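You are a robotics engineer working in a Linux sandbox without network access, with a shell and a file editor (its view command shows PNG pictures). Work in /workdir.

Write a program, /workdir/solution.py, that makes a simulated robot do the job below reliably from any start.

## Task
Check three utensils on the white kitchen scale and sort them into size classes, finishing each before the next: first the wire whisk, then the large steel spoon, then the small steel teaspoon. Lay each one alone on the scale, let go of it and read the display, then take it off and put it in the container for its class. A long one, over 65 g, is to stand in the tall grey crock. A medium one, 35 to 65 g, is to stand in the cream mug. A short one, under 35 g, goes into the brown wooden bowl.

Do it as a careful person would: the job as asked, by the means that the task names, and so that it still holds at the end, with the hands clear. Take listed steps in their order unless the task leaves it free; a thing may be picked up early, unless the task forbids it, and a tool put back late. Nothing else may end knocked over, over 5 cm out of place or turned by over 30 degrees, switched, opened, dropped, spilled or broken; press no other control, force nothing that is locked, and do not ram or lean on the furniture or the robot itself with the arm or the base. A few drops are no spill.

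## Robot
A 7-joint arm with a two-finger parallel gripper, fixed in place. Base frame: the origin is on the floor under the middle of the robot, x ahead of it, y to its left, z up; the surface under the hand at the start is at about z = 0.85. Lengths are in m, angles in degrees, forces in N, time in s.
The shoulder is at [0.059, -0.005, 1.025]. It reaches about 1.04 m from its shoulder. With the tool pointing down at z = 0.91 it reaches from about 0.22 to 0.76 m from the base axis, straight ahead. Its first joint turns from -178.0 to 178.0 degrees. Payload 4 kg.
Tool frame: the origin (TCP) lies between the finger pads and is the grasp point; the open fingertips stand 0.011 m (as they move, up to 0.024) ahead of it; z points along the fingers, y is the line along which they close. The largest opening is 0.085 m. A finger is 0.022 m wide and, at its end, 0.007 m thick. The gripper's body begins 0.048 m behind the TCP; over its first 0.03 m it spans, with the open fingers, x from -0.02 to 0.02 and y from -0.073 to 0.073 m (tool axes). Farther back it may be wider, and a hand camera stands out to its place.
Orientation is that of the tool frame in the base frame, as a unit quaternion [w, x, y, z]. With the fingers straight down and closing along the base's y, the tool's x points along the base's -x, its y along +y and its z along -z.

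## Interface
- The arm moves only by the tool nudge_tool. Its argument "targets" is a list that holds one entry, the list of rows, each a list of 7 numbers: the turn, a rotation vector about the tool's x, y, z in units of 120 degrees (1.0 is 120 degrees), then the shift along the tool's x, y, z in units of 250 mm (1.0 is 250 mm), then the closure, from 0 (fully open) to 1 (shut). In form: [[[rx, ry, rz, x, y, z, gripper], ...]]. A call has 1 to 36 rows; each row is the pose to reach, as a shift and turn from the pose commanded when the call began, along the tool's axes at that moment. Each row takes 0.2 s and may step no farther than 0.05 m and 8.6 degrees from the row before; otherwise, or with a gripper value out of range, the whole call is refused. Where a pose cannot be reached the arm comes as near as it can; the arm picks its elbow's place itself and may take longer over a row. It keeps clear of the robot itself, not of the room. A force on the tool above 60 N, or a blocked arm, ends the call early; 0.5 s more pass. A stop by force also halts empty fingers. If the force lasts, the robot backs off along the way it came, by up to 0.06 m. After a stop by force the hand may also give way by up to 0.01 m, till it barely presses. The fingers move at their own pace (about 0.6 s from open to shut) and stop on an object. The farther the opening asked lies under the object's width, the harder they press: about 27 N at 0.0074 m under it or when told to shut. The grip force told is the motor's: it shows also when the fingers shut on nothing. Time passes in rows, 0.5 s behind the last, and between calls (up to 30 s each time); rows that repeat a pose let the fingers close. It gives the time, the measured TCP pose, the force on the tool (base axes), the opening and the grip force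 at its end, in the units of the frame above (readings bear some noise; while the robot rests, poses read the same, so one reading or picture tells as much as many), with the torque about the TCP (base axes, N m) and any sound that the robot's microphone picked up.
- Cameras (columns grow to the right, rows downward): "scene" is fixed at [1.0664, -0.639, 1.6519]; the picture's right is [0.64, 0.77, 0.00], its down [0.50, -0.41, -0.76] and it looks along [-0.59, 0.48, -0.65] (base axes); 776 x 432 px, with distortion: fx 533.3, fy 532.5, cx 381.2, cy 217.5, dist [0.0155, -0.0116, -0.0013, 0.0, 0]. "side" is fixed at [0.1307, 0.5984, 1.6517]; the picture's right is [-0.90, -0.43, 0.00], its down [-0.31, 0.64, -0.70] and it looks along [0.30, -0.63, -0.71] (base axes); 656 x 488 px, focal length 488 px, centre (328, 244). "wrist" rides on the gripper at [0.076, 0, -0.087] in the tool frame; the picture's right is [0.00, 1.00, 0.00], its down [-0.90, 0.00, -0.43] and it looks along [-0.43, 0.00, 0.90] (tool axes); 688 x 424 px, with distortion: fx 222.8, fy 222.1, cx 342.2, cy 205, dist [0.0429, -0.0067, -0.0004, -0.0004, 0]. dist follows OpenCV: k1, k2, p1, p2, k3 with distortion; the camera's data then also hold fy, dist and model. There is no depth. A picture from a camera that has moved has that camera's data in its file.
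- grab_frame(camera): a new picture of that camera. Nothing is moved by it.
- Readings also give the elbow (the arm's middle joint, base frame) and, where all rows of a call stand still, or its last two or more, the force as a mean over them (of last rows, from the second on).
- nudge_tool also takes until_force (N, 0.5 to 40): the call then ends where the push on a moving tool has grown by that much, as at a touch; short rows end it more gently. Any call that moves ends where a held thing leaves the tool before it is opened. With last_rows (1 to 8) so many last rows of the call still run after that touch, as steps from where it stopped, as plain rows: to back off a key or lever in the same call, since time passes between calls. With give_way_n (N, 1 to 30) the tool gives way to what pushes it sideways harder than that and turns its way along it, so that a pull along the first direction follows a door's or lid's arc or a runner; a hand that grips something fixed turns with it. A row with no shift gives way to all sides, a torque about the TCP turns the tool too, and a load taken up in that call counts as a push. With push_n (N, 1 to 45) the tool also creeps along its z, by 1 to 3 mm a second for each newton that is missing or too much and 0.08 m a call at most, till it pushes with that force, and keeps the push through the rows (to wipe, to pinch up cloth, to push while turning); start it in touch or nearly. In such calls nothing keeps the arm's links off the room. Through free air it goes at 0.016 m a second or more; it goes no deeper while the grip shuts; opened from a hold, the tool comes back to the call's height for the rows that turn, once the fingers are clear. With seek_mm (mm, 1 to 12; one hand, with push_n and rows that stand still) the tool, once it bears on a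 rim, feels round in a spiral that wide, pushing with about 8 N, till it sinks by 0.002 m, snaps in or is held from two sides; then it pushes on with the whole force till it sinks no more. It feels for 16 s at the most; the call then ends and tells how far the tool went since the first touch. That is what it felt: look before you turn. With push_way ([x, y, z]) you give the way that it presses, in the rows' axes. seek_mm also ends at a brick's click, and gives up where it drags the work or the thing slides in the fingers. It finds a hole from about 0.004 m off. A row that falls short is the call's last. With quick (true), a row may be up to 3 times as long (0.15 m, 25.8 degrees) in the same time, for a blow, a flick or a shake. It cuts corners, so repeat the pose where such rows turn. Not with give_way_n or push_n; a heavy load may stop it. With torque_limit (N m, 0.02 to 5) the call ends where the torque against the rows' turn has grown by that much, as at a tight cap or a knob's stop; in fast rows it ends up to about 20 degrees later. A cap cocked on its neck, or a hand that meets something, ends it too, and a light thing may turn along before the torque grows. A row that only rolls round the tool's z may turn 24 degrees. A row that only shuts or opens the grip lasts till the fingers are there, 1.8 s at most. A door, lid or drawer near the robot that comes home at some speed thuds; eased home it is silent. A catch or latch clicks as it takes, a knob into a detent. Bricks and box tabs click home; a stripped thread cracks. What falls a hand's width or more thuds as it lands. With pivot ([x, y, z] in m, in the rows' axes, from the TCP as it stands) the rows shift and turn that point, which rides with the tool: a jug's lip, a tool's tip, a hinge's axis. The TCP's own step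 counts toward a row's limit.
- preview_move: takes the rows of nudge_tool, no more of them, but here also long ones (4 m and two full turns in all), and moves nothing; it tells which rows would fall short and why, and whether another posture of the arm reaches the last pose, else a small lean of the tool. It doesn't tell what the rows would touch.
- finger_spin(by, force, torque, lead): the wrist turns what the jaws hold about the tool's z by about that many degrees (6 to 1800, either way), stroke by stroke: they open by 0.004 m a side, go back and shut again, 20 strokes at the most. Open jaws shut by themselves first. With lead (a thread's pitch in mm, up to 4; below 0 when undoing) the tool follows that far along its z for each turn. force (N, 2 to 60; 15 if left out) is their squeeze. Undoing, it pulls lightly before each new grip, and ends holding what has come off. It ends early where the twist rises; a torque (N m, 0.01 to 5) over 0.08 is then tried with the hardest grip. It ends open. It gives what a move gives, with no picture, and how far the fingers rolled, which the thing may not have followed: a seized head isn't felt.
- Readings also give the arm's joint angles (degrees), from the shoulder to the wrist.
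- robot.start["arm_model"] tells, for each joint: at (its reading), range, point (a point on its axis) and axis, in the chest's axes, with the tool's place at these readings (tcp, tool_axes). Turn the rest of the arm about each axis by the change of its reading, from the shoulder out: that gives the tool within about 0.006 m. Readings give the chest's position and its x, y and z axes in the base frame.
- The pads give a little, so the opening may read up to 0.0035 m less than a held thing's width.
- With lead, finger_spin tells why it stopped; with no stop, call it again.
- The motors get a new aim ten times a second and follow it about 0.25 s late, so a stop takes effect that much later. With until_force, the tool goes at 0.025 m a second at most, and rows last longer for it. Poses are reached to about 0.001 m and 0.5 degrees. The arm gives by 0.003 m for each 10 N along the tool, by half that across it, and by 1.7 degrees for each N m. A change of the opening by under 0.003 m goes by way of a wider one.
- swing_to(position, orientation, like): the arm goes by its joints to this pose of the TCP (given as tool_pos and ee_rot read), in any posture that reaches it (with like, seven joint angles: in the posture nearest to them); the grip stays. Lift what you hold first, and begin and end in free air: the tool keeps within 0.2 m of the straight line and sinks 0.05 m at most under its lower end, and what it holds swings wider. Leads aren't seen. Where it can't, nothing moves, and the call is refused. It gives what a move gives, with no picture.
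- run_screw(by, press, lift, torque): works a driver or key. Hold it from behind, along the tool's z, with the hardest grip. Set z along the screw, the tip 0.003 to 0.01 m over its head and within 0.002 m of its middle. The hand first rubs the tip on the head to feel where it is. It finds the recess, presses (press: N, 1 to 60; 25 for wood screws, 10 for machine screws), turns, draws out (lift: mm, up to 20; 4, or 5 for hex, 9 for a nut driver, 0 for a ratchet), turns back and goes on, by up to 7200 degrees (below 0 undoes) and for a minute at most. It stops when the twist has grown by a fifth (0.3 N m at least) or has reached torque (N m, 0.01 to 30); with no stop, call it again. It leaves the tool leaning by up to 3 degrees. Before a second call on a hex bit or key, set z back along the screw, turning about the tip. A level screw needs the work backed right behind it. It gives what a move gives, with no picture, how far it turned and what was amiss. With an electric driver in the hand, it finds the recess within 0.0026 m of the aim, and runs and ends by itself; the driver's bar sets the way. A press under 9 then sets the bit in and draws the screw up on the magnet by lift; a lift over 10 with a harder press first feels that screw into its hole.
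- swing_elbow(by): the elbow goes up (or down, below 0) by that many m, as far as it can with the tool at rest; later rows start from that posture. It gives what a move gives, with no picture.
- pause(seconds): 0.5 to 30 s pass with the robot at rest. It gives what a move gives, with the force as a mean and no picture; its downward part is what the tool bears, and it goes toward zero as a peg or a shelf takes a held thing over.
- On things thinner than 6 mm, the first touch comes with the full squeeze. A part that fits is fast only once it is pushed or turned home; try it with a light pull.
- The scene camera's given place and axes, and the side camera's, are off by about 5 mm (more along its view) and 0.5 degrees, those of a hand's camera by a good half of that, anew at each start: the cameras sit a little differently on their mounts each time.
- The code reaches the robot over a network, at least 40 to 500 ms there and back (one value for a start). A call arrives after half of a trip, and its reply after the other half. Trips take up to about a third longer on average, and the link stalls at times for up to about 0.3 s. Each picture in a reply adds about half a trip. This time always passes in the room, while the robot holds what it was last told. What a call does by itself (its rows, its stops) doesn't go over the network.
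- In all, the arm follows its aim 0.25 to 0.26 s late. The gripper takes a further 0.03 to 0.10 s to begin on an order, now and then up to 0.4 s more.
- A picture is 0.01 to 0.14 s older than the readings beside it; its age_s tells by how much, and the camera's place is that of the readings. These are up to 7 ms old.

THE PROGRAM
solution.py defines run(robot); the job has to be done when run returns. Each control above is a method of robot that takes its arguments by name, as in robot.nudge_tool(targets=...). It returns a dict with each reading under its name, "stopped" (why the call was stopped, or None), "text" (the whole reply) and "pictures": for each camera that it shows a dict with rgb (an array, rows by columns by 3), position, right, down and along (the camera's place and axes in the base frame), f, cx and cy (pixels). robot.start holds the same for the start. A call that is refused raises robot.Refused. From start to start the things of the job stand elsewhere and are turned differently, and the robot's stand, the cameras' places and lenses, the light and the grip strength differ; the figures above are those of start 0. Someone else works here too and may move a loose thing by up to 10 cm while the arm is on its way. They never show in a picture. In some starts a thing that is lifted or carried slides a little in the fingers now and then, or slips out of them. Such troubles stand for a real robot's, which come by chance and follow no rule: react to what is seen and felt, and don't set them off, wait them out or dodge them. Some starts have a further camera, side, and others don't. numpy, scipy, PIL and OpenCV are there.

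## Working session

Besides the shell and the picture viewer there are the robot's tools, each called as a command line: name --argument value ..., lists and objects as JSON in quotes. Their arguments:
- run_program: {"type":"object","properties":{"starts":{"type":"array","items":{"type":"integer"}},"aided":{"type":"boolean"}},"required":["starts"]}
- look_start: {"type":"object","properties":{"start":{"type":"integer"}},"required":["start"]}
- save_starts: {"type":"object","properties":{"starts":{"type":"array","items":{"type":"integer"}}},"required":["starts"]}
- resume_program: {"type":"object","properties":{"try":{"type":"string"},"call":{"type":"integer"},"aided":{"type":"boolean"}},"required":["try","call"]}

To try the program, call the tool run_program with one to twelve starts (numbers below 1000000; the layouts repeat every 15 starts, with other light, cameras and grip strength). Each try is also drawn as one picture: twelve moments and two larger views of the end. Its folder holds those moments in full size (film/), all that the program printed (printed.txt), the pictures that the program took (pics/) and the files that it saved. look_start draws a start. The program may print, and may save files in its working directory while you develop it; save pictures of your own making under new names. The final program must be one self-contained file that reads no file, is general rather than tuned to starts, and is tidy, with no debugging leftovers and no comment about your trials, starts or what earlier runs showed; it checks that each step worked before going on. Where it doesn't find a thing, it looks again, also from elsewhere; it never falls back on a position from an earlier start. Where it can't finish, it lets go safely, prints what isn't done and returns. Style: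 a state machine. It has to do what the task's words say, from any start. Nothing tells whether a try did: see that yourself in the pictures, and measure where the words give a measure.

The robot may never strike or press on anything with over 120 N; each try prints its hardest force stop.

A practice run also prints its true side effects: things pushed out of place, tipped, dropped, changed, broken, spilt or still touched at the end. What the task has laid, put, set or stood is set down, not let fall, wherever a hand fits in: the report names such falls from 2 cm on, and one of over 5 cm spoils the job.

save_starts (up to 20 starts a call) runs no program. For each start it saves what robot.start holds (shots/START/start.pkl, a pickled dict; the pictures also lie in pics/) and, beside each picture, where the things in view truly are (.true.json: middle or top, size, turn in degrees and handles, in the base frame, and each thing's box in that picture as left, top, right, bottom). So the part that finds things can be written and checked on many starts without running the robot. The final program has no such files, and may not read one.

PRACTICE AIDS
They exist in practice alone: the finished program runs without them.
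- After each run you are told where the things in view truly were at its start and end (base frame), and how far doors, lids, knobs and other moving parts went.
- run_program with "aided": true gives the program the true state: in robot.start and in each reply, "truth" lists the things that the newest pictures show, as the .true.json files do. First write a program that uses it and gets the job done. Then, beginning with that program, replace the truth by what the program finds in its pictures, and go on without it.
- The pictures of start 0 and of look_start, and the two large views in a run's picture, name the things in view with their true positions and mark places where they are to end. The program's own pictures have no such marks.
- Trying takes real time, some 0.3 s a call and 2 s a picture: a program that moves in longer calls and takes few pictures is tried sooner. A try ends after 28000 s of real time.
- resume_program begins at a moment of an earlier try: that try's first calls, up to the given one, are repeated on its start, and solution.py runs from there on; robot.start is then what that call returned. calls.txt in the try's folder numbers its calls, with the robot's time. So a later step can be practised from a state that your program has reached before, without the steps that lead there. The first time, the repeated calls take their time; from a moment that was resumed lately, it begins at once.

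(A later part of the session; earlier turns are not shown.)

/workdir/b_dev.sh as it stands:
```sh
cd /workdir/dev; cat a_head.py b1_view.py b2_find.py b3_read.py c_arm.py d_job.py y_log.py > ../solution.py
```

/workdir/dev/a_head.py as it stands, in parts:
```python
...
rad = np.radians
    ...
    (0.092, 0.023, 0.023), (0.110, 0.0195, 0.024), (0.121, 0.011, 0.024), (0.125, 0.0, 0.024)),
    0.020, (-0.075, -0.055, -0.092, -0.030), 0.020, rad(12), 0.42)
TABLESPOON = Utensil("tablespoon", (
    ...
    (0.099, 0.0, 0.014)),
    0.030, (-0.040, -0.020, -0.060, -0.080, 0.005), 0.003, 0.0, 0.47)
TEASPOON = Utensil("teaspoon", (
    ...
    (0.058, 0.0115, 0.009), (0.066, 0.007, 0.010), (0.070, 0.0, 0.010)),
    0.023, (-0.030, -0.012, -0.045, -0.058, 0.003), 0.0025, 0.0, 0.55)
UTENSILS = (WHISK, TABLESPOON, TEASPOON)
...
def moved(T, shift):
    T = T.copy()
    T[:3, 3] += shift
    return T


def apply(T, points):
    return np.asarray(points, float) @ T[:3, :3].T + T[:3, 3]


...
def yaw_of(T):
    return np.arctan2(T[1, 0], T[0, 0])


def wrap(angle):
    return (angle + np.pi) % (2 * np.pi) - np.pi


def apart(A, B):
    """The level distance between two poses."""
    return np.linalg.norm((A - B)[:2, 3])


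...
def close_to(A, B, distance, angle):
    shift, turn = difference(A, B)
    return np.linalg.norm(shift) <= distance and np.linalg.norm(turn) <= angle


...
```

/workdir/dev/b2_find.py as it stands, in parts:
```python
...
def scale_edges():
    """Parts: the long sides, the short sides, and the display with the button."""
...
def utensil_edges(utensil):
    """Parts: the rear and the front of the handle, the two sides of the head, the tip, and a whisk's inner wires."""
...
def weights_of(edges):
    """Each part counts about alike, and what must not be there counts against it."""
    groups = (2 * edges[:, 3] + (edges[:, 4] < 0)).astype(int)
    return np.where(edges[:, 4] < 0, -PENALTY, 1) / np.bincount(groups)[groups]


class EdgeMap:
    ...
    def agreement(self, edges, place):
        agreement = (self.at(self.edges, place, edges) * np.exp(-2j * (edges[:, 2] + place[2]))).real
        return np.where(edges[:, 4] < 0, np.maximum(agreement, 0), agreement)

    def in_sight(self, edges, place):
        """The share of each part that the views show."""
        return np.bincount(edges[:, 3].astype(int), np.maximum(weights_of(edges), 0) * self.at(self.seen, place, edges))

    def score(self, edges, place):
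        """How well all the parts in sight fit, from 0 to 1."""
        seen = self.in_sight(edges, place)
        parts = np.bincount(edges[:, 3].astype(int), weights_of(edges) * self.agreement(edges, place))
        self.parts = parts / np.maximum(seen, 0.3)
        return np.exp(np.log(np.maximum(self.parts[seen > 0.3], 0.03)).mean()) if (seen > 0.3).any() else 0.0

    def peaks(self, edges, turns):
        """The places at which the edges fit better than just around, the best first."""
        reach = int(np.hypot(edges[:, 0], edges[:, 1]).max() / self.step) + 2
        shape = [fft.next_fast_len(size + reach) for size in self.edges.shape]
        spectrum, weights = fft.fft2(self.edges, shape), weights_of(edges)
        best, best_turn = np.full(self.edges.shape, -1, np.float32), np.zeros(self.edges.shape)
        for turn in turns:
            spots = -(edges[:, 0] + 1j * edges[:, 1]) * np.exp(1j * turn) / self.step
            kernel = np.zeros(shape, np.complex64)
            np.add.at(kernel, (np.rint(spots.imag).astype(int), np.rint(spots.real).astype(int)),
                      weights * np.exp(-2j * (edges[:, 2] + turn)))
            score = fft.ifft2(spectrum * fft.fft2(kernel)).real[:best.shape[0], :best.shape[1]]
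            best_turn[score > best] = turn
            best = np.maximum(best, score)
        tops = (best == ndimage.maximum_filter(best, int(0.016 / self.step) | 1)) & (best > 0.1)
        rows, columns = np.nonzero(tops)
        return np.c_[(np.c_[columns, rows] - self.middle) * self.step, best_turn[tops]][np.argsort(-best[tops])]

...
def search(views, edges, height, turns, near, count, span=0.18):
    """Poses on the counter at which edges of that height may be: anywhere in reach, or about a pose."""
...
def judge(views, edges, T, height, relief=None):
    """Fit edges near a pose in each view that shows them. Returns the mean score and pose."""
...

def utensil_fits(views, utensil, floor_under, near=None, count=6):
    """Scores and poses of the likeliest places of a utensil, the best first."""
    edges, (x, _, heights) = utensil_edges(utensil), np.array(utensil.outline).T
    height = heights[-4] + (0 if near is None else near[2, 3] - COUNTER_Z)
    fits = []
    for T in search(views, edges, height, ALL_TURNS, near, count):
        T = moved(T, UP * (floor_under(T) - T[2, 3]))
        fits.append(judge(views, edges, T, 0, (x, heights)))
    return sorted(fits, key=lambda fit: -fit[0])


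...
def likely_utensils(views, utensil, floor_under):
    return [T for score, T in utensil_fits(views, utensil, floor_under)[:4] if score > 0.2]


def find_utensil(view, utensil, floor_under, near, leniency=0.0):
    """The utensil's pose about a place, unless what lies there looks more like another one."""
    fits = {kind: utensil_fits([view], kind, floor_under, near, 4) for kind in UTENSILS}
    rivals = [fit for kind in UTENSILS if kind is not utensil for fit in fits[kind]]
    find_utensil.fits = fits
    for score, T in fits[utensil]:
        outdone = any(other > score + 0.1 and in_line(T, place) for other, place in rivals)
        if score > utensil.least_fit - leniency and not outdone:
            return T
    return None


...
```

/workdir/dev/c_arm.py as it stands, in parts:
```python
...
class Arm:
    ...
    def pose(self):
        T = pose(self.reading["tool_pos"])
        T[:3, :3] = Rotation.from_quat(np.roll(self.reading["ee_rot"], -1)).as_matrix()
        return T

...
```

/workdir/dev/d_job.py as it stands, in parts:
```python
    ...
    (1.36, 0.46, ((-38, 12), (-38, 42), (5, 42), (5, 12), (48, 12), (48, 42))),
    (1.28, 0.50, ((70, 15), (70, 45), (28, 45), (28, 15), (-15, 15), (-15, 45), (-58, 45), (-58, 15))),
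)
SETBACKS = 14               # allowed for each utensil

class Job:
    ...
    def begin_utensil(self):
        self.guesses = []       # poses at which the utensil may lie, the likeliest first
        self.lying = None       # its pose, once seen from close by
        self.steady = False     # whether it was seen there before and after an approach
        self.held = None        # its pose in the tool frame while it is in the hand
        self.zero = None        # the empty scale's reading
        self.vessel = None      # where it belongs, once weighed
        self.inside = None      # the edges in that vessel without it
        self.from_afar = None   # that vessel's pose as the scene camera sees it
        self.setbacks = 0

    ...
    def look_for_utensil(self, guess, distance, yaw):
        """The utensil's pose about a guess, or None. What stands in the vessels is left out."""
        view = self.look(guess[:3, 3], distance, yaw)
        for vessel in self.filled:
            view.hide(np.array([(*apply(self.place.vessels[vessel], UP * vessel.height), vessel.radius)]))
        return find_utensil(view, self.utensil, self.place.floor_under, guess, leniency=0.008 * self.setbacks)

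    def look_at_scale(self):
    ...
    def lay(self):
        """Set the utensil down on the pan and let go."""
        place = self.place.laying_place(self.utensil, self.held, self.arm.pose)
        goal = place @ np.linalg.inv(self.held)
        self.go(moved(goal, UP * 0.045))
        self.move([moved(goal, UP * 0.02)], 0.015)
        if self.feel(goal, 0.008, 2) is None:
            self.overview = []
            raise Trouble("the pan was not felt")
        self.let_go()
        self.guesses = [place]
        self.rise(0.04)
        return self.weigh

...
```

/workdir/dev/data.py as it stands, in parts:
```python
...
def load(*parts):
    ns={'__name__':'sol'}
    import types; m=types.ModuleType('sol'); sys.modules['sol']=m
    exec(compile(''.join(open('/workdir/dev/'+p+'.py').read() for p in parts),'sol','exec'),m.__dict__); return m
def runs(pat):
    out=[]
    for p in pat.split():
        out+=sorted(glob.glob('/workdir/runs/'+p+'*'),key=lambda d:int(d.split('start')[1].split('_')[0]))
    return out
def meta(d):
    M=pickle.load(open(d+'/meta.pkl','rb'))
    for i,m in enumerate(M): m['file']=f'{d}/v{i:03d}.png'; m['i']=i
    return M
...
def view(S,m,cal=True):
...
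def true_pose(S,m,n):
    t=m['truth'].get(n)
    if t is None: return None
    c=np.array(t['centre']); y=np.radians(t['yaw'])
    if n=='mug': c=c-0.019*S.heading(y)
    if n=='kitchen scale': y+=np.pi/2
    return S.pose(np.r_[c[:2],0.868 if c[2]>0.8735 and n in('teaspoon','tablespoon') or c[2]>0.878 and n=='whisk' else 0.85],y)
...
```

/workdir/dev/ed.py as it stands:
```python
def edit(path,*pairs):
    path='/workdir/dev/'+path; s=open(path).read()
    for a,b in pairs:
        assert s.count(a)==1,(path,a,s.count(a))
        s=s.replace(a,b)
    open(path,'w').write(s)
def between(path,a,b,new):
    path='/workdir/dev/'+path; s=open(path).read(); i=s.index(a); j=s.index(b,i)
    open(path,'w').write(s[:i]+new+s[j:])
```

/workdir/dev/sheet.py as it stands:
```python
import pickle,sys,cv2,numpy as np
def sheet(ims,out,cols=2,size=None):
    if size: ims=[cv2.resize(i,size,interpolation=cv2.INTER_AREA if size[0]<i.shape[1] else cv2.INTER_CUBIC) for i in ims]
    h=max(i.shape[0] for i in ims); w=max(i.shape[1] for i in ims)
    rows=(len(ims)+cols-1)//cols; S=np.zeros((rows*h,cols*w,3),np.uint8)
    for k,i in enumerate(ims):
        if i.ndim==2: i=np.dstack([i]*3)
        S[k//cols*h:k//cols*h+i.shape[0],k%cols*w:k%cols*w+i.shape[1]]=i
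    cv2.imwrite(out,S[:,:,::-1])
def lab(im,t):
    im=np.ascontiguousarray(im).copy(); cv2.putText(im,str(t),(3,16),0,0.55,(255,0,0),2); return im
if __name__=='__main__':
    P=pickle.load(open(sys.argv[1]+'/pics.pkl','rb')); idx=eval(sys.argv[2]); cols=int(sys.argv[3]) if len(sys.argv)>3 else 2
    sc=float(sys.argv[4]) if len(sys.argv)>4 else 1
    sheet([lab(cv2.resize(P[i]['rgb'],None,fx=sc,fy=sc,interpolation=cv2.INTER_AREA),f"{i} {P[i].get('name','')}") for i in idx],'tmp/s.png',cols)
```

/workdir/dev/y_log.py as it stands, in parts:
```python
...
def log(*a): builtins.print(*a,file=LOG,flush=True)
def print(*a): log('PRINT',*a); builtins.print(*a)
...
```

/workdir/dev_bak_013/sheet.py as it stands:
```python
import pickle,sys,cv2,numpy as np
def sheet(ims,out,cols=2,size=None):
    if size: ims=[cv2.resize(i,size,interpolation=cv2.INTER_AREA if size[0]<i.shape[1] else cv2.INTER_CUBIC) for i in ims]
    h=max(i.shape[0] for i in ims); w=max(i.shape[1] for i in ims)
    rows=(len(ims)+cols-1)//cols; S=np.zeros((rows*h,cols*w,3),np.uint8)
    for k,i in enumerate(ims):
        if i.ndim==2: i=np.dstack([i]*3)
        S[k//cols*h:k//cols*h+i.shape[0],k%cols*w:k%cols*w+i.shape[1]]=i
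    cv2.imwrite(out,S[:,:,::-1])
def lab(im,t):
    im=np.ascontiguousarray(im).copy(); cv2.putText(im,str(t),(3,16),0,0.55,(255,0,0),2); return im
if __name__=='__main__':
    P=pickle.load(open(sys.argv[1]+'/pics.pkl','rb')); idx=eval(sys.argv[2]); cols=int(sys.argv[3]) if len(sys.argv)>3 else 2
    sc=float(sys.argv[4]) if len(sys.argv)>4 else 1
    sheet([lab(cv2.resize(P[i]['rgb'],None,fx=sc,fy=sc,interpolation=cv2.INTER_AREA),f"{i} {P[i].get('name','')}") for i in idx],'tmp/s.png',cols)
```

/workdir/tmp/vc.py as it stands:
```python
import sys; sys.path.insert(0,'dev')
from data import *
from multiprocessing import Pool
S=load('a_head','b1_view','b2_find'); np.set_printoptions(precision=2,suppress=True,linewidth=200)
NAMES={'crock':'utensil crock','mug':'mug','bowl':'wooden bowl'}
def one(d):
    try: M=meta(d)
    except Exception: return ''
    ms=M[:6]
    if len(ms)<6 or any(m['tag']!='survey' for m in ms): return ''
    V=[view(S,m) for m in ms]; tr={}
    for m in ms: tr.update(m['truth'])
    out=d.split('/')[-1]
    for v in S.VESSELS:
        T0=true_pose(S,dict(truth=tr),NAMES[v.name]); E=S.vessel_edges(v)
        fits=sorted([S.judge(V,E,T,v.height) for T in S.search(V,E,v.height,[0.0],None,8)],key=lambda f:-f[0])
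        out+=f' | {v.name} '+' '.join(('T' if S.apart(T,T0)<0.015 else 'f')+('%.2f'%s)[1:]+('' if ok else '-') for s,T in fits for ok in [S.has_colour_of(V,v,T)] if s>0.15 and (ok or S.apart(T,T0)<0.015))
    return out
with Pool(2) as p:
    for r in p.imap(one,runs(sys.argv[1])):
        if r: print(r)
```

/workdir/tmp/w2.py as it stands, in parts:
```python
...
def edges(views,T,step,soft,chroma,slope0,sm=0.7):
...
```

View /workdir/tmp/s.png

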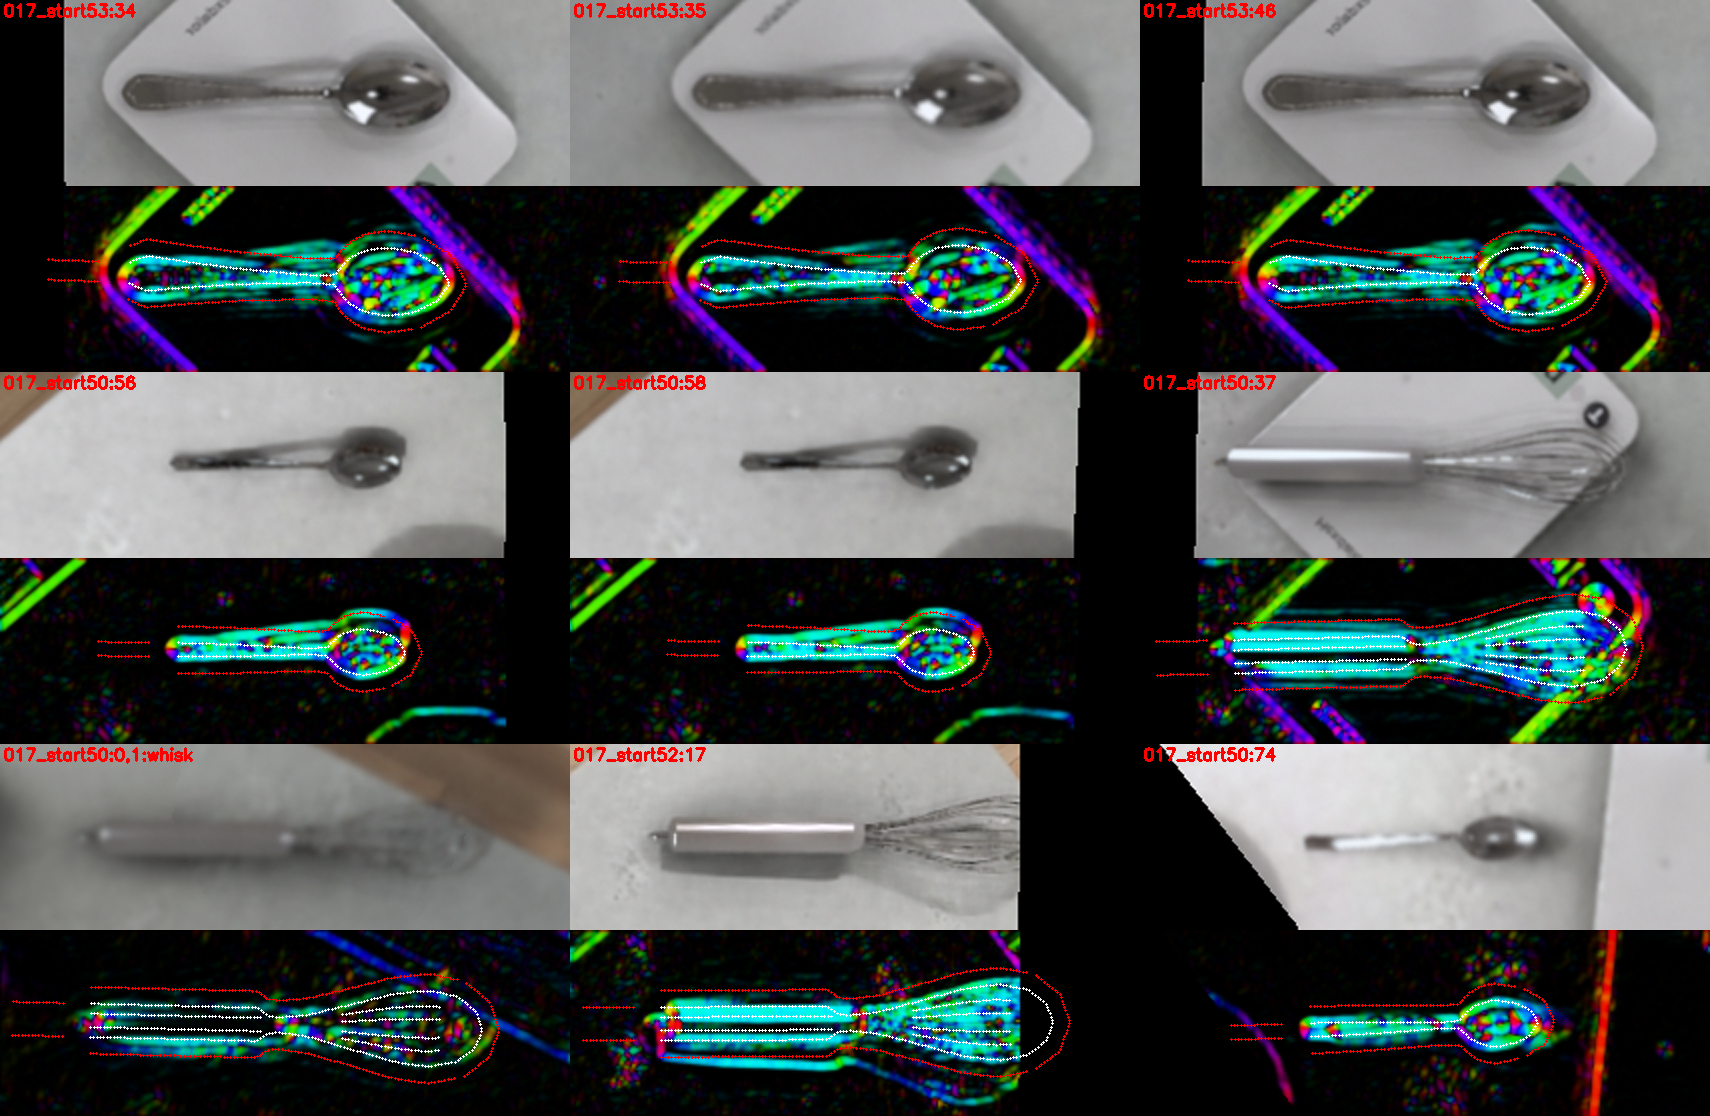

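```bash
cd /workdir; export OMP_NUM_THREADS=1 OPENBLAS_NUM_THREADS=1; cat > tmp/ev4.py <<'E'
import sys,time,pickle; sys.path.insert(0,'dev')
from data import *
from multiprocessing import Pool
S=load('a_head','b1_view','b2_find'); np.set_printoptions(precision=2,suppress=True,linewidth=200)
U={u.name:u for u in S.UTENSILS}
def one(a):
    d,m=a; v=view(S,m); u=U[m['utensil']]; sc=m['scale']
    def floor(T):
        l=S.apply(np.linalg.inv(sc),T[:3,3]); return .85+.018*bool((np.abs(l[:2])<np.array(S.SCALE_SIZE)/2).all())
    # where the camera aims
    ray=S.apply(S.pose(pitch=0),np.array(m['along'])); 
    ray=np.array(m['along'])*np.cos(np.radians(-10))+np.array(m['down'])*np.sin(np.radians(-10))*0
    p=v.position; ray=np.array(m['along'])*np.cos(.27)-np.array(m['down'])*np.sin(.27); near=S.pose(p+ray*(0.85-p[2])/ray[2])
    out=[]
    for k in S.UTENSILS:
        E=S.utensil_edges(k); x,_,h=np.array(k.outline).T
        for T in S.search([v],E,h[-4],S.ALL_TURNS,near,4):
            T=S.moved(T,S.UP*(floor(T)-T[2,3])); s,T=S.judge([v],E,T,0,(x,h))
            if s<0.15: continue
            who='-'; ok=False
            for n in U:
                T0=true_pose(S,m,n)
                if T0 is not None and S.apart(T,T0)<0.09:
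                    who=n
                    if n==k.name and S.apart(T,T0)<0.022 and abs(S.wrap(S.yaw_of(T)-S.yaw_of(T0)))<.2: ok=True; break
            out.append(dict(d=d[-11:],i=m['i'],sought=u.name,kind=k.name,s=s,parts=S.judge.parts.copy(),who=who,ok=ok,T=T))
    return out
jobs=[(d,m) for d in runs(sys.argv[1]) for m in meta(d) if m['tag'].endswith('look_for_utensil')]
print(len(jobs))
with Pool(2) as p: R=sum(p.map(one,jobs,chunksize=4),[])
pickle.dump(R,open('tmp/ev4.pkl','wb'))
E
time python3 tmp/ev4.py "013_start3[4-9] 013_start40 013_start4[2-4] 017"
```

```text
283
real	4m25.634s
user	7m57.149s
sys	0m13.719s
```

```bash
cd /workdir; cat > tmp/ev4b.py <<'E'
import pickle,numpy as np
np.set_printoptions(precision=2,suppress=True,linewidth=200)
R=pickle.load(open('tmp/ev4.pkl','rb'))
def g(p): return np.exp(np.log(np.maximum(p,.03)).mean())
def v1(p):
    p=p.copy(); p[2:4]=p[2:4].max(),p[2:4].mean(); return g(p)
def v2(p):
    p=np.sort(p); p[0]=max(p[0],.6*p[1]); return g(p)
def v3(p): return np.sqrt(np.maximum(p,0)).mean()**2
for name,f in(('geo',g),('sides',v1),('floor',v2),('sqrt',v3)):
    print(name)
    for k in('whisk','tablespoon','teaspoon'):
        best={}
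        for r in R:
            if r['kind']==k and r['ok'] and r['sought']==k: best[r['d'],r['i']]=max(best.get((r['d'],r['i']),0),f(r['parts']))
        t=np.sort(list(best.values()))
        fl=np.sort([f(r['parts']) for r in R if r['kind']==k and r['who']=='-'])[::-1]
        ot=np.sort([f(r['parts']) for r in R if r['kind']==k and r['who'] not in('-',k)])[::-1]
        print('  ',k[:5],len(t),'true',t[:7],'clutter',fl[:5],'other',ot[:4])
for r in sorted([r for r in R if r['who']=='-'],key=lambda r:-r['s'])[:8]: print(r['d'],r['i'],r['kind'],'%.2f'%r['s'],r['parts'],r['T'][:2,3])
E
python3 tmp/ev4b.py
```

```text
geo
   whisk 87 true [0.35 0.42 0.44 0.46 0.47 0.49 0.5 ] clutter [0.41 0.4  0.4  0.4  0.38] other [0.41 0.4  0.38 0.38]
   table 81 true [0.4  0.4  0.45 0.46 0.46 0.51 0.51] clutter [0.43 0.42 0.39 0.38 0.37] other [0.65 0.64 0.63 0.62]
   teasp 86 true [0.51 0.51 0.52 0.57 0.59 0.6  0.6 ] clutter [0.51 0.51 0.51 0.5  0.5 ] other [0.68 0.68 0.66 0.64]
sides
   whisk 87 true [0.36 0.44 0.45 0.47 0.48 0.5  0.53] clutter [0.47 0.46 0.45 0.44 0.43] other [0.44 0.43 0.42 0.42]
   table 81 true [0.42 0.42 0.53 0.53 0.54 0.54 0.55] clutter [0.47 0.47 0.45 0.44 0.43] other [0.65 0.64 0.64 0.63]
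   teasp 86 true [0.57 0.65 0.65 0.65 0.66 0.67 0.67] clutter [0.53 0.52 0.52 0.52 0.52] other [0.7  0.69 0.68 0.67]
floor
   whisk 87 true [0.44 0.46 0.48 0.51 0.51 0.51 0.53] clutter [0.43 0.41 0.41 0.41 0.4 ] other [0.41 0.4  0.39 0.38]
   table 81 true [0.4  0.44 0.5  0.51 0.52 0.52 0.53] clutter [0.45 0.45 0.43 0.42 0.42] other [0.65 0.64 0.63 0.62]
   teasp 86 true [0.52 0.59 0.6  0.61 0.62 0.62 0.64] clutter [0.56 0.51 0.51 0.51 0.5 ] other [0.68 0.68 0.66 0.65]
sqrt
   whisk 87 true [0.42 0.45 0.45 0.47 0.51 0.51 0.53] clutter [0.42 0.42 0.41 0.41 0.4 ] other [0.43 0.42 0.41 0.4 ]
   table 81 true [0.41 0.42 0.48 0.48 0.49 0.52 0.52] clutter [0.45 0.43 0.4  0.38 0.38] other [0.66 0.64 0.63 0.62]
   teasp 86 true [0.53 0.57 0.58 0.59 0.61 0.62 0.63] clutter [0.52 0.51 0.51 0.51 0.51] other [0.69 0.68 0.67 0.65]
017_start50 61 teaspoon 0.51 [0.84 0.59 0.41 0.51 0.34] [ 0.13 -0.17]
017_start53 51 teaspoon 0.51 [0.62 0.63 0.46 0.35 0.54] [ 0.56 -0.47]
017_start53 51 teaspoon 0.51 [0.77 0.6  0.46 0.39 0.4 ] [ 0.58 -0.46]
017_start48 14 teaspoon 0.50 [0.6  0.58 0.41 0.45 0.5 ] [ 0.47 -0.14]
017_start53 51 teaspoon 0.50 [0.65 0.63 0.39 0.52 0.39] [ 0.58 -0.49]
017_start47 14 teaspoon 0.50 [0.52 0.52 0.38 0.59 0.51] [0.79 0.11]
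017_start53 49 teaspoon 0.49 [0.55 0.66 0.48 0.3  0.53] [ 0.56 -0.47]
017_start53 51 teaspoon 0.49 [0.68 0.48 0.49 0.47 0.37] [ 0.57 -0.48]
```

```bash
cd /workdir; export OMP_NUM_THREADS=1 OPENBLAS_NUM_THREADS=1; python3 - <<'E'
import sys; sys.path.insert(0,'dev')
from ed import *
between('b2_find.py','    def score(self','    def peaks','''    def score(self, edges, place):
        """How well all the parts in sight fit, from 0 to 1. A shadow or a glare may weaken one of them."""
        seen = self.in_sight(edges, place)
        parts = np.bincount(edges[:, 3].astype(int), weights_of(edges) * self.agreement(edges, place))
        self.parts = parts / np.maximum(seen, 0.3)
        parts = np.sort(parts[seen > 0.3] / seen[seen > 0.3])
        if len(parts) < 2:
            return 0.0
        return np.exp(np.log(np.maximum(parts, max(0.6 * parts[1], 0.03))).mean())

''')
edit('b2_find.py',
("utensil_fits(views, utensil, floor_under)[:4] if score > 0.2]","utensil_fits(views, utensil, floor_under)[:5] if score > 0.18]"),
("def utensil_fits(views, utensil, floor_under, near=None, count=6):","def utensil_fits(views, utensil, floor_under, near=None, count=8):"),
('''def find_utensil(view, utensil, floor_under, near, leniency=0.0):
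    """The utensil's pose about a place, unless what lies there looks more like another one."""
''','''def find_utensil(view, utensil, floor_under, near, expected, leniency):
    """The utensil's pose about a place, unless what lies there looks more like another one.

    A poorer fit will do at the pose where it is expected, if there is one.
    """
'''),
("""        outdone = any(""","""        if expected is not None and close_to(T, expected, 0.012, rad(6)):
            score += 0.1
        outdone = any("""),
)
edit('a_head.py',("rad(12), 0.42)","rad(12), 0.44)"),("0.0, 0.47)","0.0, 0.48)"),("0.0, 0.55)","0.0, 0.57)"))
edit('d_job.py',
("""        return find_utensil(view, self.utensil, self.place.floor_under, guess, leniency=0.008 * self.setbacks)
""","""        found = find_utensil(view, self.utensil, self.place.floor_under, guess, self.expected, 0.008 * self.setbacks)
        self.expected = self.expected if found is None else found
        return found
"""),
("""        self.lying = None       # its pose, once seen from close by
""","""        self.expected = None    # the pose in which it was last seen or laid down
        self.lying = None       # the pose in which it is to be picked up
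"""),
("        self.guesses = [place]\n","        self.guesses, self.expected = [place], place\n"),
("""(-58, 45), (-58, 15))),
""","""(-58, 45), (-58, 15))),
    (1.27, 0.62, ((-50, 5), (-25, 20), (0, 5), (25, 20), (50, 5), (70, 20))),
"""),
)
E
sh b_dev.sh; python3 tmp/vc.py "012 013 017" | cut -c1-130; python3 tmp/ev3.py s "013 017" | tail -12 | cut -c1-220
```

```text
012_start30 | crock T.65 f.22 | mug T.67 f.32 | bowl T.73
012_start31 | crock T.62 | mug T.59 f.31 | bowl T.68
012_start33 | crock T.78 f.34 f.28 | mug T.80 f.24 | bowl T.62
013_start32 | crock T.75 | mug T.81 f.43 | bowl T.87 f.18
013_start34 | crock T.68 | mug T.47 | bowl T.72
013_start35 | crock T.56 | mug T.65 f.31 | bowl T.63
013_start36 | crock T.60 f.59 f.27 | mug T.58 f.27 | bowl T.62
013_start37 | crock T.66 f.33 | mug T.79 f.26 | bowl T.70
013_start38 | crock T.81 f.59 | mug T.77 f.36 f.29 | bowl T.79
013_start39 | crock T.72 f.54 | mug f.40 T.37 f.28 | bowl T.71
013_start40 | crock T.69 f.56 f.32 f.24 | mug T.66 f.28 | bowl T.78
013_start41 | crock T.52 | mug T.72 f.22 | bowl T.65
013_start42 | crock T.66 f.39 | mug T.66 f.33 | bowl T.70
013_start43 | crock T.67 f.39 | mug T.69 f.34 f.28 | bowl T.68
013_start44 | crock T.69 | mug T.81 f.39 | bowl T.76 f.16
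017_start39 | crock T.70 f.53 | mug T.40 f.28 | bowl T.71
017_start45 | crock T.67 f.25 | mug T.68 f.34 f.26 | bowl T.73
017_start46 | crock T.66 | mug T.75 f.34 | bowl T.79
017_start47 | crock T.58 | mug T.69 f.33 f.28 | bowl T.70
017_start48 | crock T.73 f.39 f.31 f.30 f.17 | mug T.87 f.33 f.27 | bowl T.82
017_start49 | crock T.65 | mug T.49 | bowl T.78 f.28
017_start50 | crock T.61 | mug T.69 f.33 | bowl T.68
017_start51 | crock T.60 f.28 f.26 f.18 | mug T.59 f.22 | bowl T.67
017_start52 | crock T.75 f.30 f.29 | mug T.85 f.30 f.20 | bowl T.73
017_start53 | crock T.76 f.54 f.24 | mug T.59 f.36 | bowl T.61
017_start54 | crock T.75 | mug f.46 T.42 f.28 | bowl T.83
017_start55 | crock T.73 f.34 f.29 f.25 f.17 | mug T.72 f.34 | bowl T.80multiprocessing.pool.RemoteTraceback: 
"""
Traceback (most recent call last):
  File "/workdir/tmp/ev3.py", line 26, in one
    F.append((s,X,np.r_[c.tint(S.HERE,ins),c2.tint(S.HERE,out)]))
                        ~~~~~~^^^^^^^^^^^^
TypeError: EdgeMap.tint() takes 2 positional arguments but 3 were given
"""

The above exception was the direct cause of the following exception:

Traceback (most recent call last):
  File "/workdir/tmp/ev3.py", line 37, in <module>
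    with Pool(2) as p: R=[r for r in p.map(one,jobs,chunksize=2) if r]
                                     ~~~~~^^^^^^^^^^^^^^^^^^^^^^
TypeError: EdgeMap.tint() takes 2 positional arguments but 3 were given
```

```bash
cd /workdir; export OMP_NUM_THREADS=1 OPENBLAS_NUM_THREADS=1; cat > tmp/sc.py <<'E'
import sys; sys.path.insert(0,'dev')
from data import *
from multiprocessing import Pool
S=load('a_head','b1_view','b2_find'); np.set_printoptions(precision=2,suppress=True,linewidth=200)
E=S.scale_edges()
def fits(V,near,T0):
    F=[S.judge(V,E,T,S.SCALE_HEIGHT) for T in S.search(V,E,S.SCALE_HEIGHT,S.ALL_TURNS,near,3)]
    ok=lambda X:S.apart(X,T0)<0.012 and abs(S.wrap(S.yaw_of(X)-S.yaw_of(T0)))<.2
    return max([s for s,T in F if ok(T)],default=0),max([s for s,T in F if not ok(T)],default=0)
def one(d):
    M=meta(d); tr={}
    for m in M[:6]: tr.update(m['truth'])
    T0=true_pose(S,dict(truth=tr),'kitchen scale'); V=[view(S,m) for m in M[:6]]
    ranks=[]
    for u in S.UTENSILS:
        Tu=true_pose(S,dict(truth=tr),u.name); F=S.utensil_fits(V,u,lambda T:.85)
        ranks.append(next(((i,round(float(s),2)) for i,(s,T) in enumerate(F) if Tu is not None and S.apart(T,Tu)<.04),None))
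    return d[-11:],fits(V,None,T0),[fits([view(S,m)],T0,T0) for m in M if m['tag']=='weigh/look_at_scale'][::2][:3],ranks
with Pool(2) as p: R=p.map(one,runs(sys.argv[1]))
a=np.array([r[1] for r in R]); b=np.array(sum([r[2] for r in R],[]))
print('survey true',np.sort(a[:,0])[:5],'false',np.sort(a[:,1])[-5:],'margin',(a[:,0]-a[:,1]).min()); print('close true',np.sort(b[:,0])[:5],'false',np.sort(b[:,1])[-5:],(b[:,0]-b[:,1]).min())
for r in R:
    if any(x is None or x[0]>0 or x[1]<.3 for x in r[3]): print(r[0],r[3])
E
python3 tmp/sc.py "013 017"
```

```text
survey true [0.7  0.71 0.71 0.75 0.76] false [0.54 0.54 0.56 0.58 0.6 ] margin 0.2004781330314913
close true [0.86 0.86 0.87 0.87 0.87] false [0.53 0.55 0.55 0.56 0.58] 0.32766152651119207
013_start35 [None, (0, 0.5), (0, 0.62)]
013_start41 [(0, 0.39), (0, 0.67), (1, 0.46)]
013_start42 [(2, 0.41), (0, 0.63), (0, 0.6)]
017_start50 [None, (0, 0.6), (0, 0.66)]
017_start51 [(4, 0.29), (0, 0.61), (0, 0.64)]
017_start53 [(1, 0.34), (0, 0.53), (0, 0.61)]
```

```bash
cd /workdir; awk '/== stow teaspoon/,/== confirm/' runs/017_start39/log.txt | cut -c1-180; tail -7 runs/017_start39/log.txt | cut -c1-150;  for u in whisk tablespoon teaspoon; do echo $u; for f in runs/017*/log.txt; do awk -v u=$u '/^== /{c=$3} /stow\/feel/&&c==u{ if (match($0,/dz [-0-9.]+ stopped in row [0-9]+/)) printf "%s, ", substr($0,RSTART+3,RLENGTH-3); else printf "NONE, "} END{printf "| "}' $f; done | sed 's/stopped in row/r/g'; echo; done; ls runs/017_start39/film
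```

```text
== stow teaspoon cpu 47.1
  mv SW stow 3.2s 39 deg [ 0.492 -0.085  0.987] 0.0086 [-11  10  -1 109   4  43 -58] off 1 0.5 
  mv SW stow 4.0s 58 deg [0.783 0.069 1.021] 0.0086 [ 5 37  0 69  0 40  0] off 1 0.7 
  pic 49 stow/vessel_from_afar scene
   MOVED teaspoon [ 0.418 -0.258  0.875] [0.77  0.067 0.992] -174.0 34
   MOVED strawberry [0.64  0.446 0.891] [0.67  0.472 0.891] 12.0 28
    > find_vessel bowl [0.711 0.054 0.85 ] 0 ERR 1.9 -8.3 0.0 tilt 0
  mv stow/feel 453.9 [0.7583 0.066  0.9266] [-1.1, -1.3, 0.1] 0.0086 34.2 [ 5 39 -1 84  0 24  0] dz 0.0232 stopped in row 36: the force on the tool
  mv stow 457.1 [0.7241 0.0614 0.9769] [0.4, 0.1, 0.8] 0.027 0.1 [ 4 31 -1 88  0 27  0] 
  mv stow/rise 459.3 [0.7235 0.0616 1.057 ] [0.0, -0.7, -0.6] 0.027 0.1 [ 4 27 -1 79  0 40  0] 
== confirm teaspoon cpu 47.4
   MOVED teaspoon [0.77  0.067 0.992] [0.748 0.064 0.896] 179.0 34
   MOVED wooden bowl [0.709 0.062 0.882] [0.712 0.066 0.882] 148.0 0
   MOVED strawberry [0.67  0.472 0.891] [0.64  0.446 0.891] 153.0 34
    > find_vessel bowl [0.712 0.066 0.85 ] 0 ERR 0.2 -0.4 0.0 tilt 0
    > has_gained True 960
PRINT teaspoon: in the bowl
END 462.5
whisk
0.0353 r 28, 0.0343 r 2, | 0.0366 r 27, 0.0323 r 3, | 0.0064 r 31, | 0.0307 r 28, | 0.0263 r 31, | 0.0294 r 29, | 0.0353 r 28, 0.0348 r 3, | 0.0343 r 28, 0.0335 r 3, | 0.0312 r 29, 0.0292 r 3, | 0.0246 r 31, | 0.0264 r 30, | 0.0269 r 30, | 
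tablespoon
0.0041 r 10, | 0.0228 r 10, | 0.0218 r 10, | 0.0234 r 9, | 0.0063 r 9, | 0.0215 r 10, | 0.0207 r 12, | 0.0168 r 12, | 0.0196 r 11, | 0.0239 r 10, | 0.0034 r 10, | 0.0165 r 12, | 
teaspoon
0.0232 r 36, | 0.0207 r 36, | 0.0191 r 2, | 0.0234 r 36, | 0.0229 r 36, | 0.0051 r 36, | 0.0265 r 36, | 0.0238 r 36, | 0.0229 r 36, | 0.0213 r 36, | 0.0038 r 36, | 0.0042 r 36, | 
00_0s.png
01_39s.png
02_69s.png
03_104s.png
04_133s.png
05_167s.png
06_195s.png
07_249s.png
08_286s.png
09_352s.png
10_413s.png
11_463s.png
```

```bash
cd /workdir && ls dev && cat b_dev.sh && wc -l dev/*.py && cat dev/a_head.py dev/b1_view.py
```

```text
a_head.py
b1_view.py
b2_find.py
b3_read.py
b_vision.py
c_arm.py
d_job.py
data.py
ed.py
exp1.py
exp2.py
exp3.py
kin.py
mot0.py
sheet.py
show.py
y_log.py
z_resume.py
z_truth.py
cd /workdir/dev; cat a_head.py b1_view.py b2_find.py b3_read.py c_arm.py d_job.py y_log.py > ../solution.py
  159 dev/a_head.py
   91 dev/b1_view.py
  315 dev/b2_find.py
   60 dev/b3_read.py
    3 dev/b_vision.py
  247 dev/c_arm.py
  522 dev/d_job.py
   36 dev/data.py
    9 dev/ed.py
   23 dev/exp1.py
   24 dev/exp2.py
   17 dev/exp3.py
   41 dev/kin.py
   33 dev/mot0.py
   15 dev/sheet.py
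    6 dev/show.py
   91 dev/y_log.py
    6 dev/z_resume.py
   22 dev/z_truth.py
 1720 total
"""Weigh a whisk, a tablespoon and a teaspoon and sort them by what the scale shows.

Lengths are in metres and angles in radians. A pose is a 4 x 4 matrix in the base frame. The own
frame of a utensil or of the scale lies under its middle, on the surface that bears it, with z up
and x towards the utensil's head or away from the scale's display.
"""
from contextlib import suppress
from dataclasses import dataclass
from functools import cache
from itertools import product

import cv2
import numpy as np
from scipy import fft, ndimage, optimize
from scipy.spatial.transform import Rotation

rad = np.radians
UP = np.array([0.0, 0.0, 1.0])
COUNTER_Z = 0.85


@dataclass(frozen=True)
class Utensil:
    name: str
    outline: tuple      # (x, half width, height of the edge) from the handle's end to the tip
    neck_x: float       # where the head begins
    grip_xs: tuple      # where the fingers can take the handle, the best place first
    thickness: float    # of the handle
    grip_tilt: float    # lean of the hand towards the head when it is to be stood up
    least_fit: float    # score from which a picture is taken to show it

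    def height_at(self, x):
        xs, _, heights = np.array(self.outline).T
        return np.interp(x, xs, heights)

    def width_at(self, x, reach=0.011):
        """The greatest width within a finger's reach of x."""
        xs, halves, _ = np.array(self.outline).T
        return 2 * np.interp(np.linspace(x - reach, x + reach, 9), xs, halves).max()

    @property
    def tip(self):
        return np.array([self.outline[-1][0], 0.0, self.outline[-1][2]])


@dataclass(frozen=True)
class Vessel:
    name: str
    radius: float       # of the rim's outer edge
    wall: float
    height: float
    handle: float       # how far it stands out, along the vessel's own x
    lean: float         # from upright, of a utensil as it is set down in it
    tip_offset: float   # of the utensil's tip from the middle of the floor
    red: tuple          # range of log(red / green) on its inside
    yellow: tuple       # range of log(red and green / blue) on its inside


WHISK = Utensil("whisk", (
    (-0.113, 0.0, 0.010), (-0.111, 0.010, 0.010), (-0.007, 0.010, 0.016), (-0.005, 0.0055, 0.016),
    (0.003, 0.0045, 0.017), (0.020, 0.0065, 0.018), (0.045, 0.013, 0.020), (0.070, 0.020, 0.022),
    (0.092, 0.023, 0.023), (0.110, 0.0195, 0.024), (0.121, 0.011, 0.024), (0.125, 0.0, 0.024)),
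    0.020, (-0.075, -0.055, -0.092, -0.030), 0.020, rad(12), 0.44)
TABLESPOON = Utensil("tablespoon", (
    (-0.098, 0.0, 0.003), (-0.094, 0.006, 0.003), (-0.083, 0.0105, 0.003), (-0.062, 0.008, 0.006),
    (-0.030, 0.0048, 0.011), (0.015, 0.0022, 0.016), (0.030, 0.003, 0.011), (0.037, 0.0125, 0.010),
    (0.048, 0.0185, 0.010), (0.062, 0.0205, 0.011), (0.078, 0.018, 0.012), (0.092, 0.0105, 0.013),
    (0.099, 0.0, 0.014)),
    0.030, (-0.040, -0.020, -0.060, -0.080, 0.005), 0.003, 0.0, 0.48)
TEASPOON = Utensil("teaspoon", (
    (-0.070, 0.0, 0.002), (-0.067, 0.0042, 0.002), (-0.030, 0.0035, 0.007), (0.012, 0.0018, 0.011),
    (0.023, 0.0025, 0.008), (0.030, 0.0095, 0.007), (0.037, 0.0128, 0.007), (0.045, 0.014, 0.008),
    (0.058, 0.0115, 0.009), (0.066, 0.007, 0.010), (0.070, 0.0, 0.010)),
    0.023, (-0.030, -0.012, -0.045, -0.058, 0.003), 0.0025, 0.0, 0.57)
UTENSILS = (WHISK, TABLESPOON, TEASPOON)

CROCK = Vessel("crock", 0.0615, 0.006, 0.160, 0.0, rad(20), 0.020, (-0.08, 0.10), (-0.10, 0.11))
MUG = Vessel("mug", 0.039, 0.004, 0.095, 0.035, rad(21), 0.014, (-0.01, 0.20), (0.09, 0.42))
BOWL = Vessel("bowl", 0.077, 0.005, 0.063, 0.0, rad(56), 0.026, (0.22, 0.80), (0.35, 1.50))
VESSELS = (CROCK, MUG, BOWL)
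VESSEL_FLOOR = 0.010

SCALE_SIZE = (0.220, 0.170)
SCALE_HEIGHT = 0.018
PAN_X = 0.018
DISPLAY_X, DISPLAY_SIZE = -0.086, (0.024, 0.060)
BUTTON_Y, BUTTON_RADIUS = -0.055, 0.009


def vessel_for(grams):
    return CROCK if grams > 65 else MUG if grams >= 35 else BOWL


# ---------------------------------------------------------------- geometry

def pose(position=(0, 0, 0), yaw=0.0, pitch=0.0, roll=0.0):
    """A frame turned about z by yaw, then about its own y by pitch and its own x by roll."""
    T = np.eye(4)
    T[:3, :3] = Rotation.from_euler("ZYX", [yaw, pitch, roll]).as_matrix()
    T[:3, 3] = position
    return T


def hand_pose(position, yaw, pitch=0.0, roll=0.0):
    """Fingers down with the camera on the side of yaw, then swung up towards that side by pitch."""
    return pose(position, yaw + np.pi, np.pi + pitch, roll)


def moved(T, shift):
    T = T.copy()
    T[:3, 3] += shift
    return T


def apply(T, points):
    return np.asarray(points, float) @ T[:3, :3].T + T[:3, 3]


def heading(angle):
    return np.array([np.cos(angle), np.sin(angle), 0.0])


def yaw_of(T):
    return np.arctan2(T[1, 0], T[0, 0])


def wrap(angle):
    return (angle + np.pi) % (2 * np.pi) - np.pi


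def apart(A, B):
    """The level distance between two poses."""
    return np.linalg.norm((A - B)[:2, 3])


def difference(A, B):
    """Shift and rotation vector that lead from pose A to pose B, in A's axes."""
    D = np.linalg.inv(A) @ B
    return D[:3, 3], Rotation.from_matrix(D[:3, :3]).as_rotvec()


def close_to(A, B, distance, angle):
    shift, turn = difference(A, B)
    return np.linalg.norm(shift) <= distance and np.linalg.norm(turn) <= angle


def line(A, B, step, turn_step):
    """Evenly spaced poses after A up to B."""
    shift, turn = difference(A, B)
    count = max(1, int(np.ceil(max(np.linalg.norm(shift) / step, np.linalg.norm(turn) / turn_step))))
    poses = []
    for part in np.arange(1, count + 1) / count:
        D = np.eye(4)
        D[:3, :3] = Rotation.from_rotvec(part * turn).as_matrix()
        D[:3, 3] = part * shift
        poses.append(A @ D)
    return poses


# ---------------------------------------------------------------- pictures

# The left finger's outline in the wrist picture, with the hand shut and fully open.
FINGER_SHUT = np.array([(352, 218), (308, 218), (292, 260), (240, 268), (20, 424), (352, 424), (352, 320), (352, 280)])
FINGER_OPEN = np.array([(272, 228), (232, 228), (168, 286), (94, 302), (-50, 424), (276, 424), (256, 326), (276, 280)])
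# The edges of an open finger's pad that stand against the background, in the tool frame.
PAD_EDGES = np.array([(0.0095, 0.048, 0.010), (0.0095, 0.042, 0.010), (-0.0095, 0.042, 0.010), (-0.0095, 0.042, -0.024)])


class View:
    """A picture with its camera. The wrist camera's own hand is masked out."""

    def __init__(self, picture, opening=None):
        self.position = np.array(picture["position"], float)
        self.axes = np.array([picture["right"], picture["down"], picture["along"]], float)
        self.focal = np.array([picture["f"], picture.get("fy", picture["f"])])
        self.centre = np.array([picture["cx"], picture["cy"]])
        self.dist = np.array(picture.get("dist", np.zeros(5)), float)
        self.rgb = np.array(picture["rgb"], np.float32)
        self.clear = np.ones(self.rgb.shape[:2], np.float32)
        if opening is not None:
            left = FINGER_SHUT + (FINGER_OPEN - FINGER_SHUT) * np.clip(opening / 0.085, 0, 1)
            right = left * (-1, 1) + (2 * self.centre[0] + 3, 0)
            for finger in (left, right):
                cv2.fillPoly(self.clear, [finger.round().astype(np.int32)], 0)
            self.clear[346:, 230:460] = 0
        # The colour cast, from the nearly grey pixels, which are mostly counter.
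        pixels = self.rgb[::4, ::4][self.clear[::4, ::4] > 0]
        high, low = pixels.max(axis=1), pixels.min(axis=1)
        grey = pixels[(high - low < 0.25 * high) & (high > 50) & (high < 245)]
        logs = np.log(grey + 8) if len(grey) > 200 else np.zeros((1, 3))
        self.cast = np.median(logs - logs.mean(axis=1, keepdims=True), axis=0).astype(np.float32)

    def project(self, points):
        """Pixel columns and rows of points, and the length that a pixel covers there."""
        x, y, depth = np.moveaxis((np.asarray(points) - self.position) @ self.axes.T, -1, 0)
        ahead = depth > 0.45 * np.hypot(x, y)
        depth = np.where(ahead, depth, 1.0)
        x, y = x / depth, y / depth
        k1, k2, p1, p2, k3 = self.dist
        r2 = x * x + y * y
        radial = 1 + r2 * (k1 + r2 * (k2 + r2 * k3))
        u = self.focal[0] * (x * radial + 2 * p1 * x * y + p2 * (r2 + 2 * x * x)) + self.centre[0]
        v = self.focal[1] * (y * radial + p1 * (r2 + 2 * y * y) + 2 * p2 * x * y) + self.centre[1]
        return np.where(ahead, u - 0.5, -9), np.where(ahead, v - 0.5, -9), depth / self.focal[0]

    def hide(self, spheres):
        """Mask out what spheres (x, y, z, radius) in the base frame cover."""
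        for u, v, pixel, radius in zip(*self.project(spheres[:, :3]), spheres[:, 3]):
            if (u, v) != (-9, -9):
                cv2.circle(self.clear, (int(u), int(v)), int(radius / pixel) + 3, 0, -1)

    def sample(self, points):
        """Log colours, free of the cast, at a 2-D array of points, and how well each is seen."""
        u, v, pixel = (a.astype(np.float32) for a in self.project(points))
        colours = cv2.remap(self.rgb, u, v, cv2.INTER_LINEAR, borderMode=cv2.BORDER_REPLICATE)
        seen = cv2.remap(self.clear, u, v, cv2.INTER_LINEAR) > 0.99
        ray = self.position - points
        steepness = np.abs(ray[..., 2]) / np.linalg.norm(ray, axis=-1)
        return np.log(colours + 8) - self.cast, (seen * steepness ** 2 * (0.002 / pixel) ** 2).astype(np.float32)


def mount_error(views, tool):
    """How far the wrist camera sits from its given place (tool axes), by where it sees the open fingers.

    The views have different backgrounds; the tool's pose is that of the first.
    """
    grey = np.sqrt(np.median([view.rgb.mean(axis=2) for view in views], axis=0))
    slope_v, slope_u = np.gradient(ndimage.gaussian_filter(grey, 0.7))
    pad = np.array([np.linspace(a, b, 14)[1:-1] for a, b in zip(PAD_EDGES, PAD_EDGES[1:])])
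    pads = np.array([pad, pad * (1, -1, 1)])

    def misfit(shift):
        u, v, _ = views[0].project(apply(tool, pads - shift))
        du, dv = np.gradient(u, axis=2), np.gradient(v, axis=2)
        across = (ndimage.map_coordinates(slope_u, [v, u], order=1) * dv
                  - ndimage.map_coordinates(slope_v, [v, u], order=1) * du) / np.hypot(du, dv)
        return (across[0] - across[1]).mean()

    start = min(np.mgrid[-6:7, -6:7, -7:8].reshape(3, -1).T * 0.0015, key=misfit)
    found = optimize.minimize(misfit, start, method="Nelder-Mead",
                              options={"initial_simplex": start + 0.0007 * np.eye(4, 3, -1), "xatol": 1e-4})
    return found.x if found.fun < -1.2 else np.zeros(3)


def grid(T, half_x, half_y, step):
    """Points on the xy plane of frame T: rows run along its y, columns along its x."""
    xs, ys = (np.arange(-round(half / step), round(half / step) + 1) * step for half in (half_x, half_y))
    return apply(T, np.dstack([*np.meshgrid(xs, ys), np.zeros((len(ys), len(xs)))]))
```

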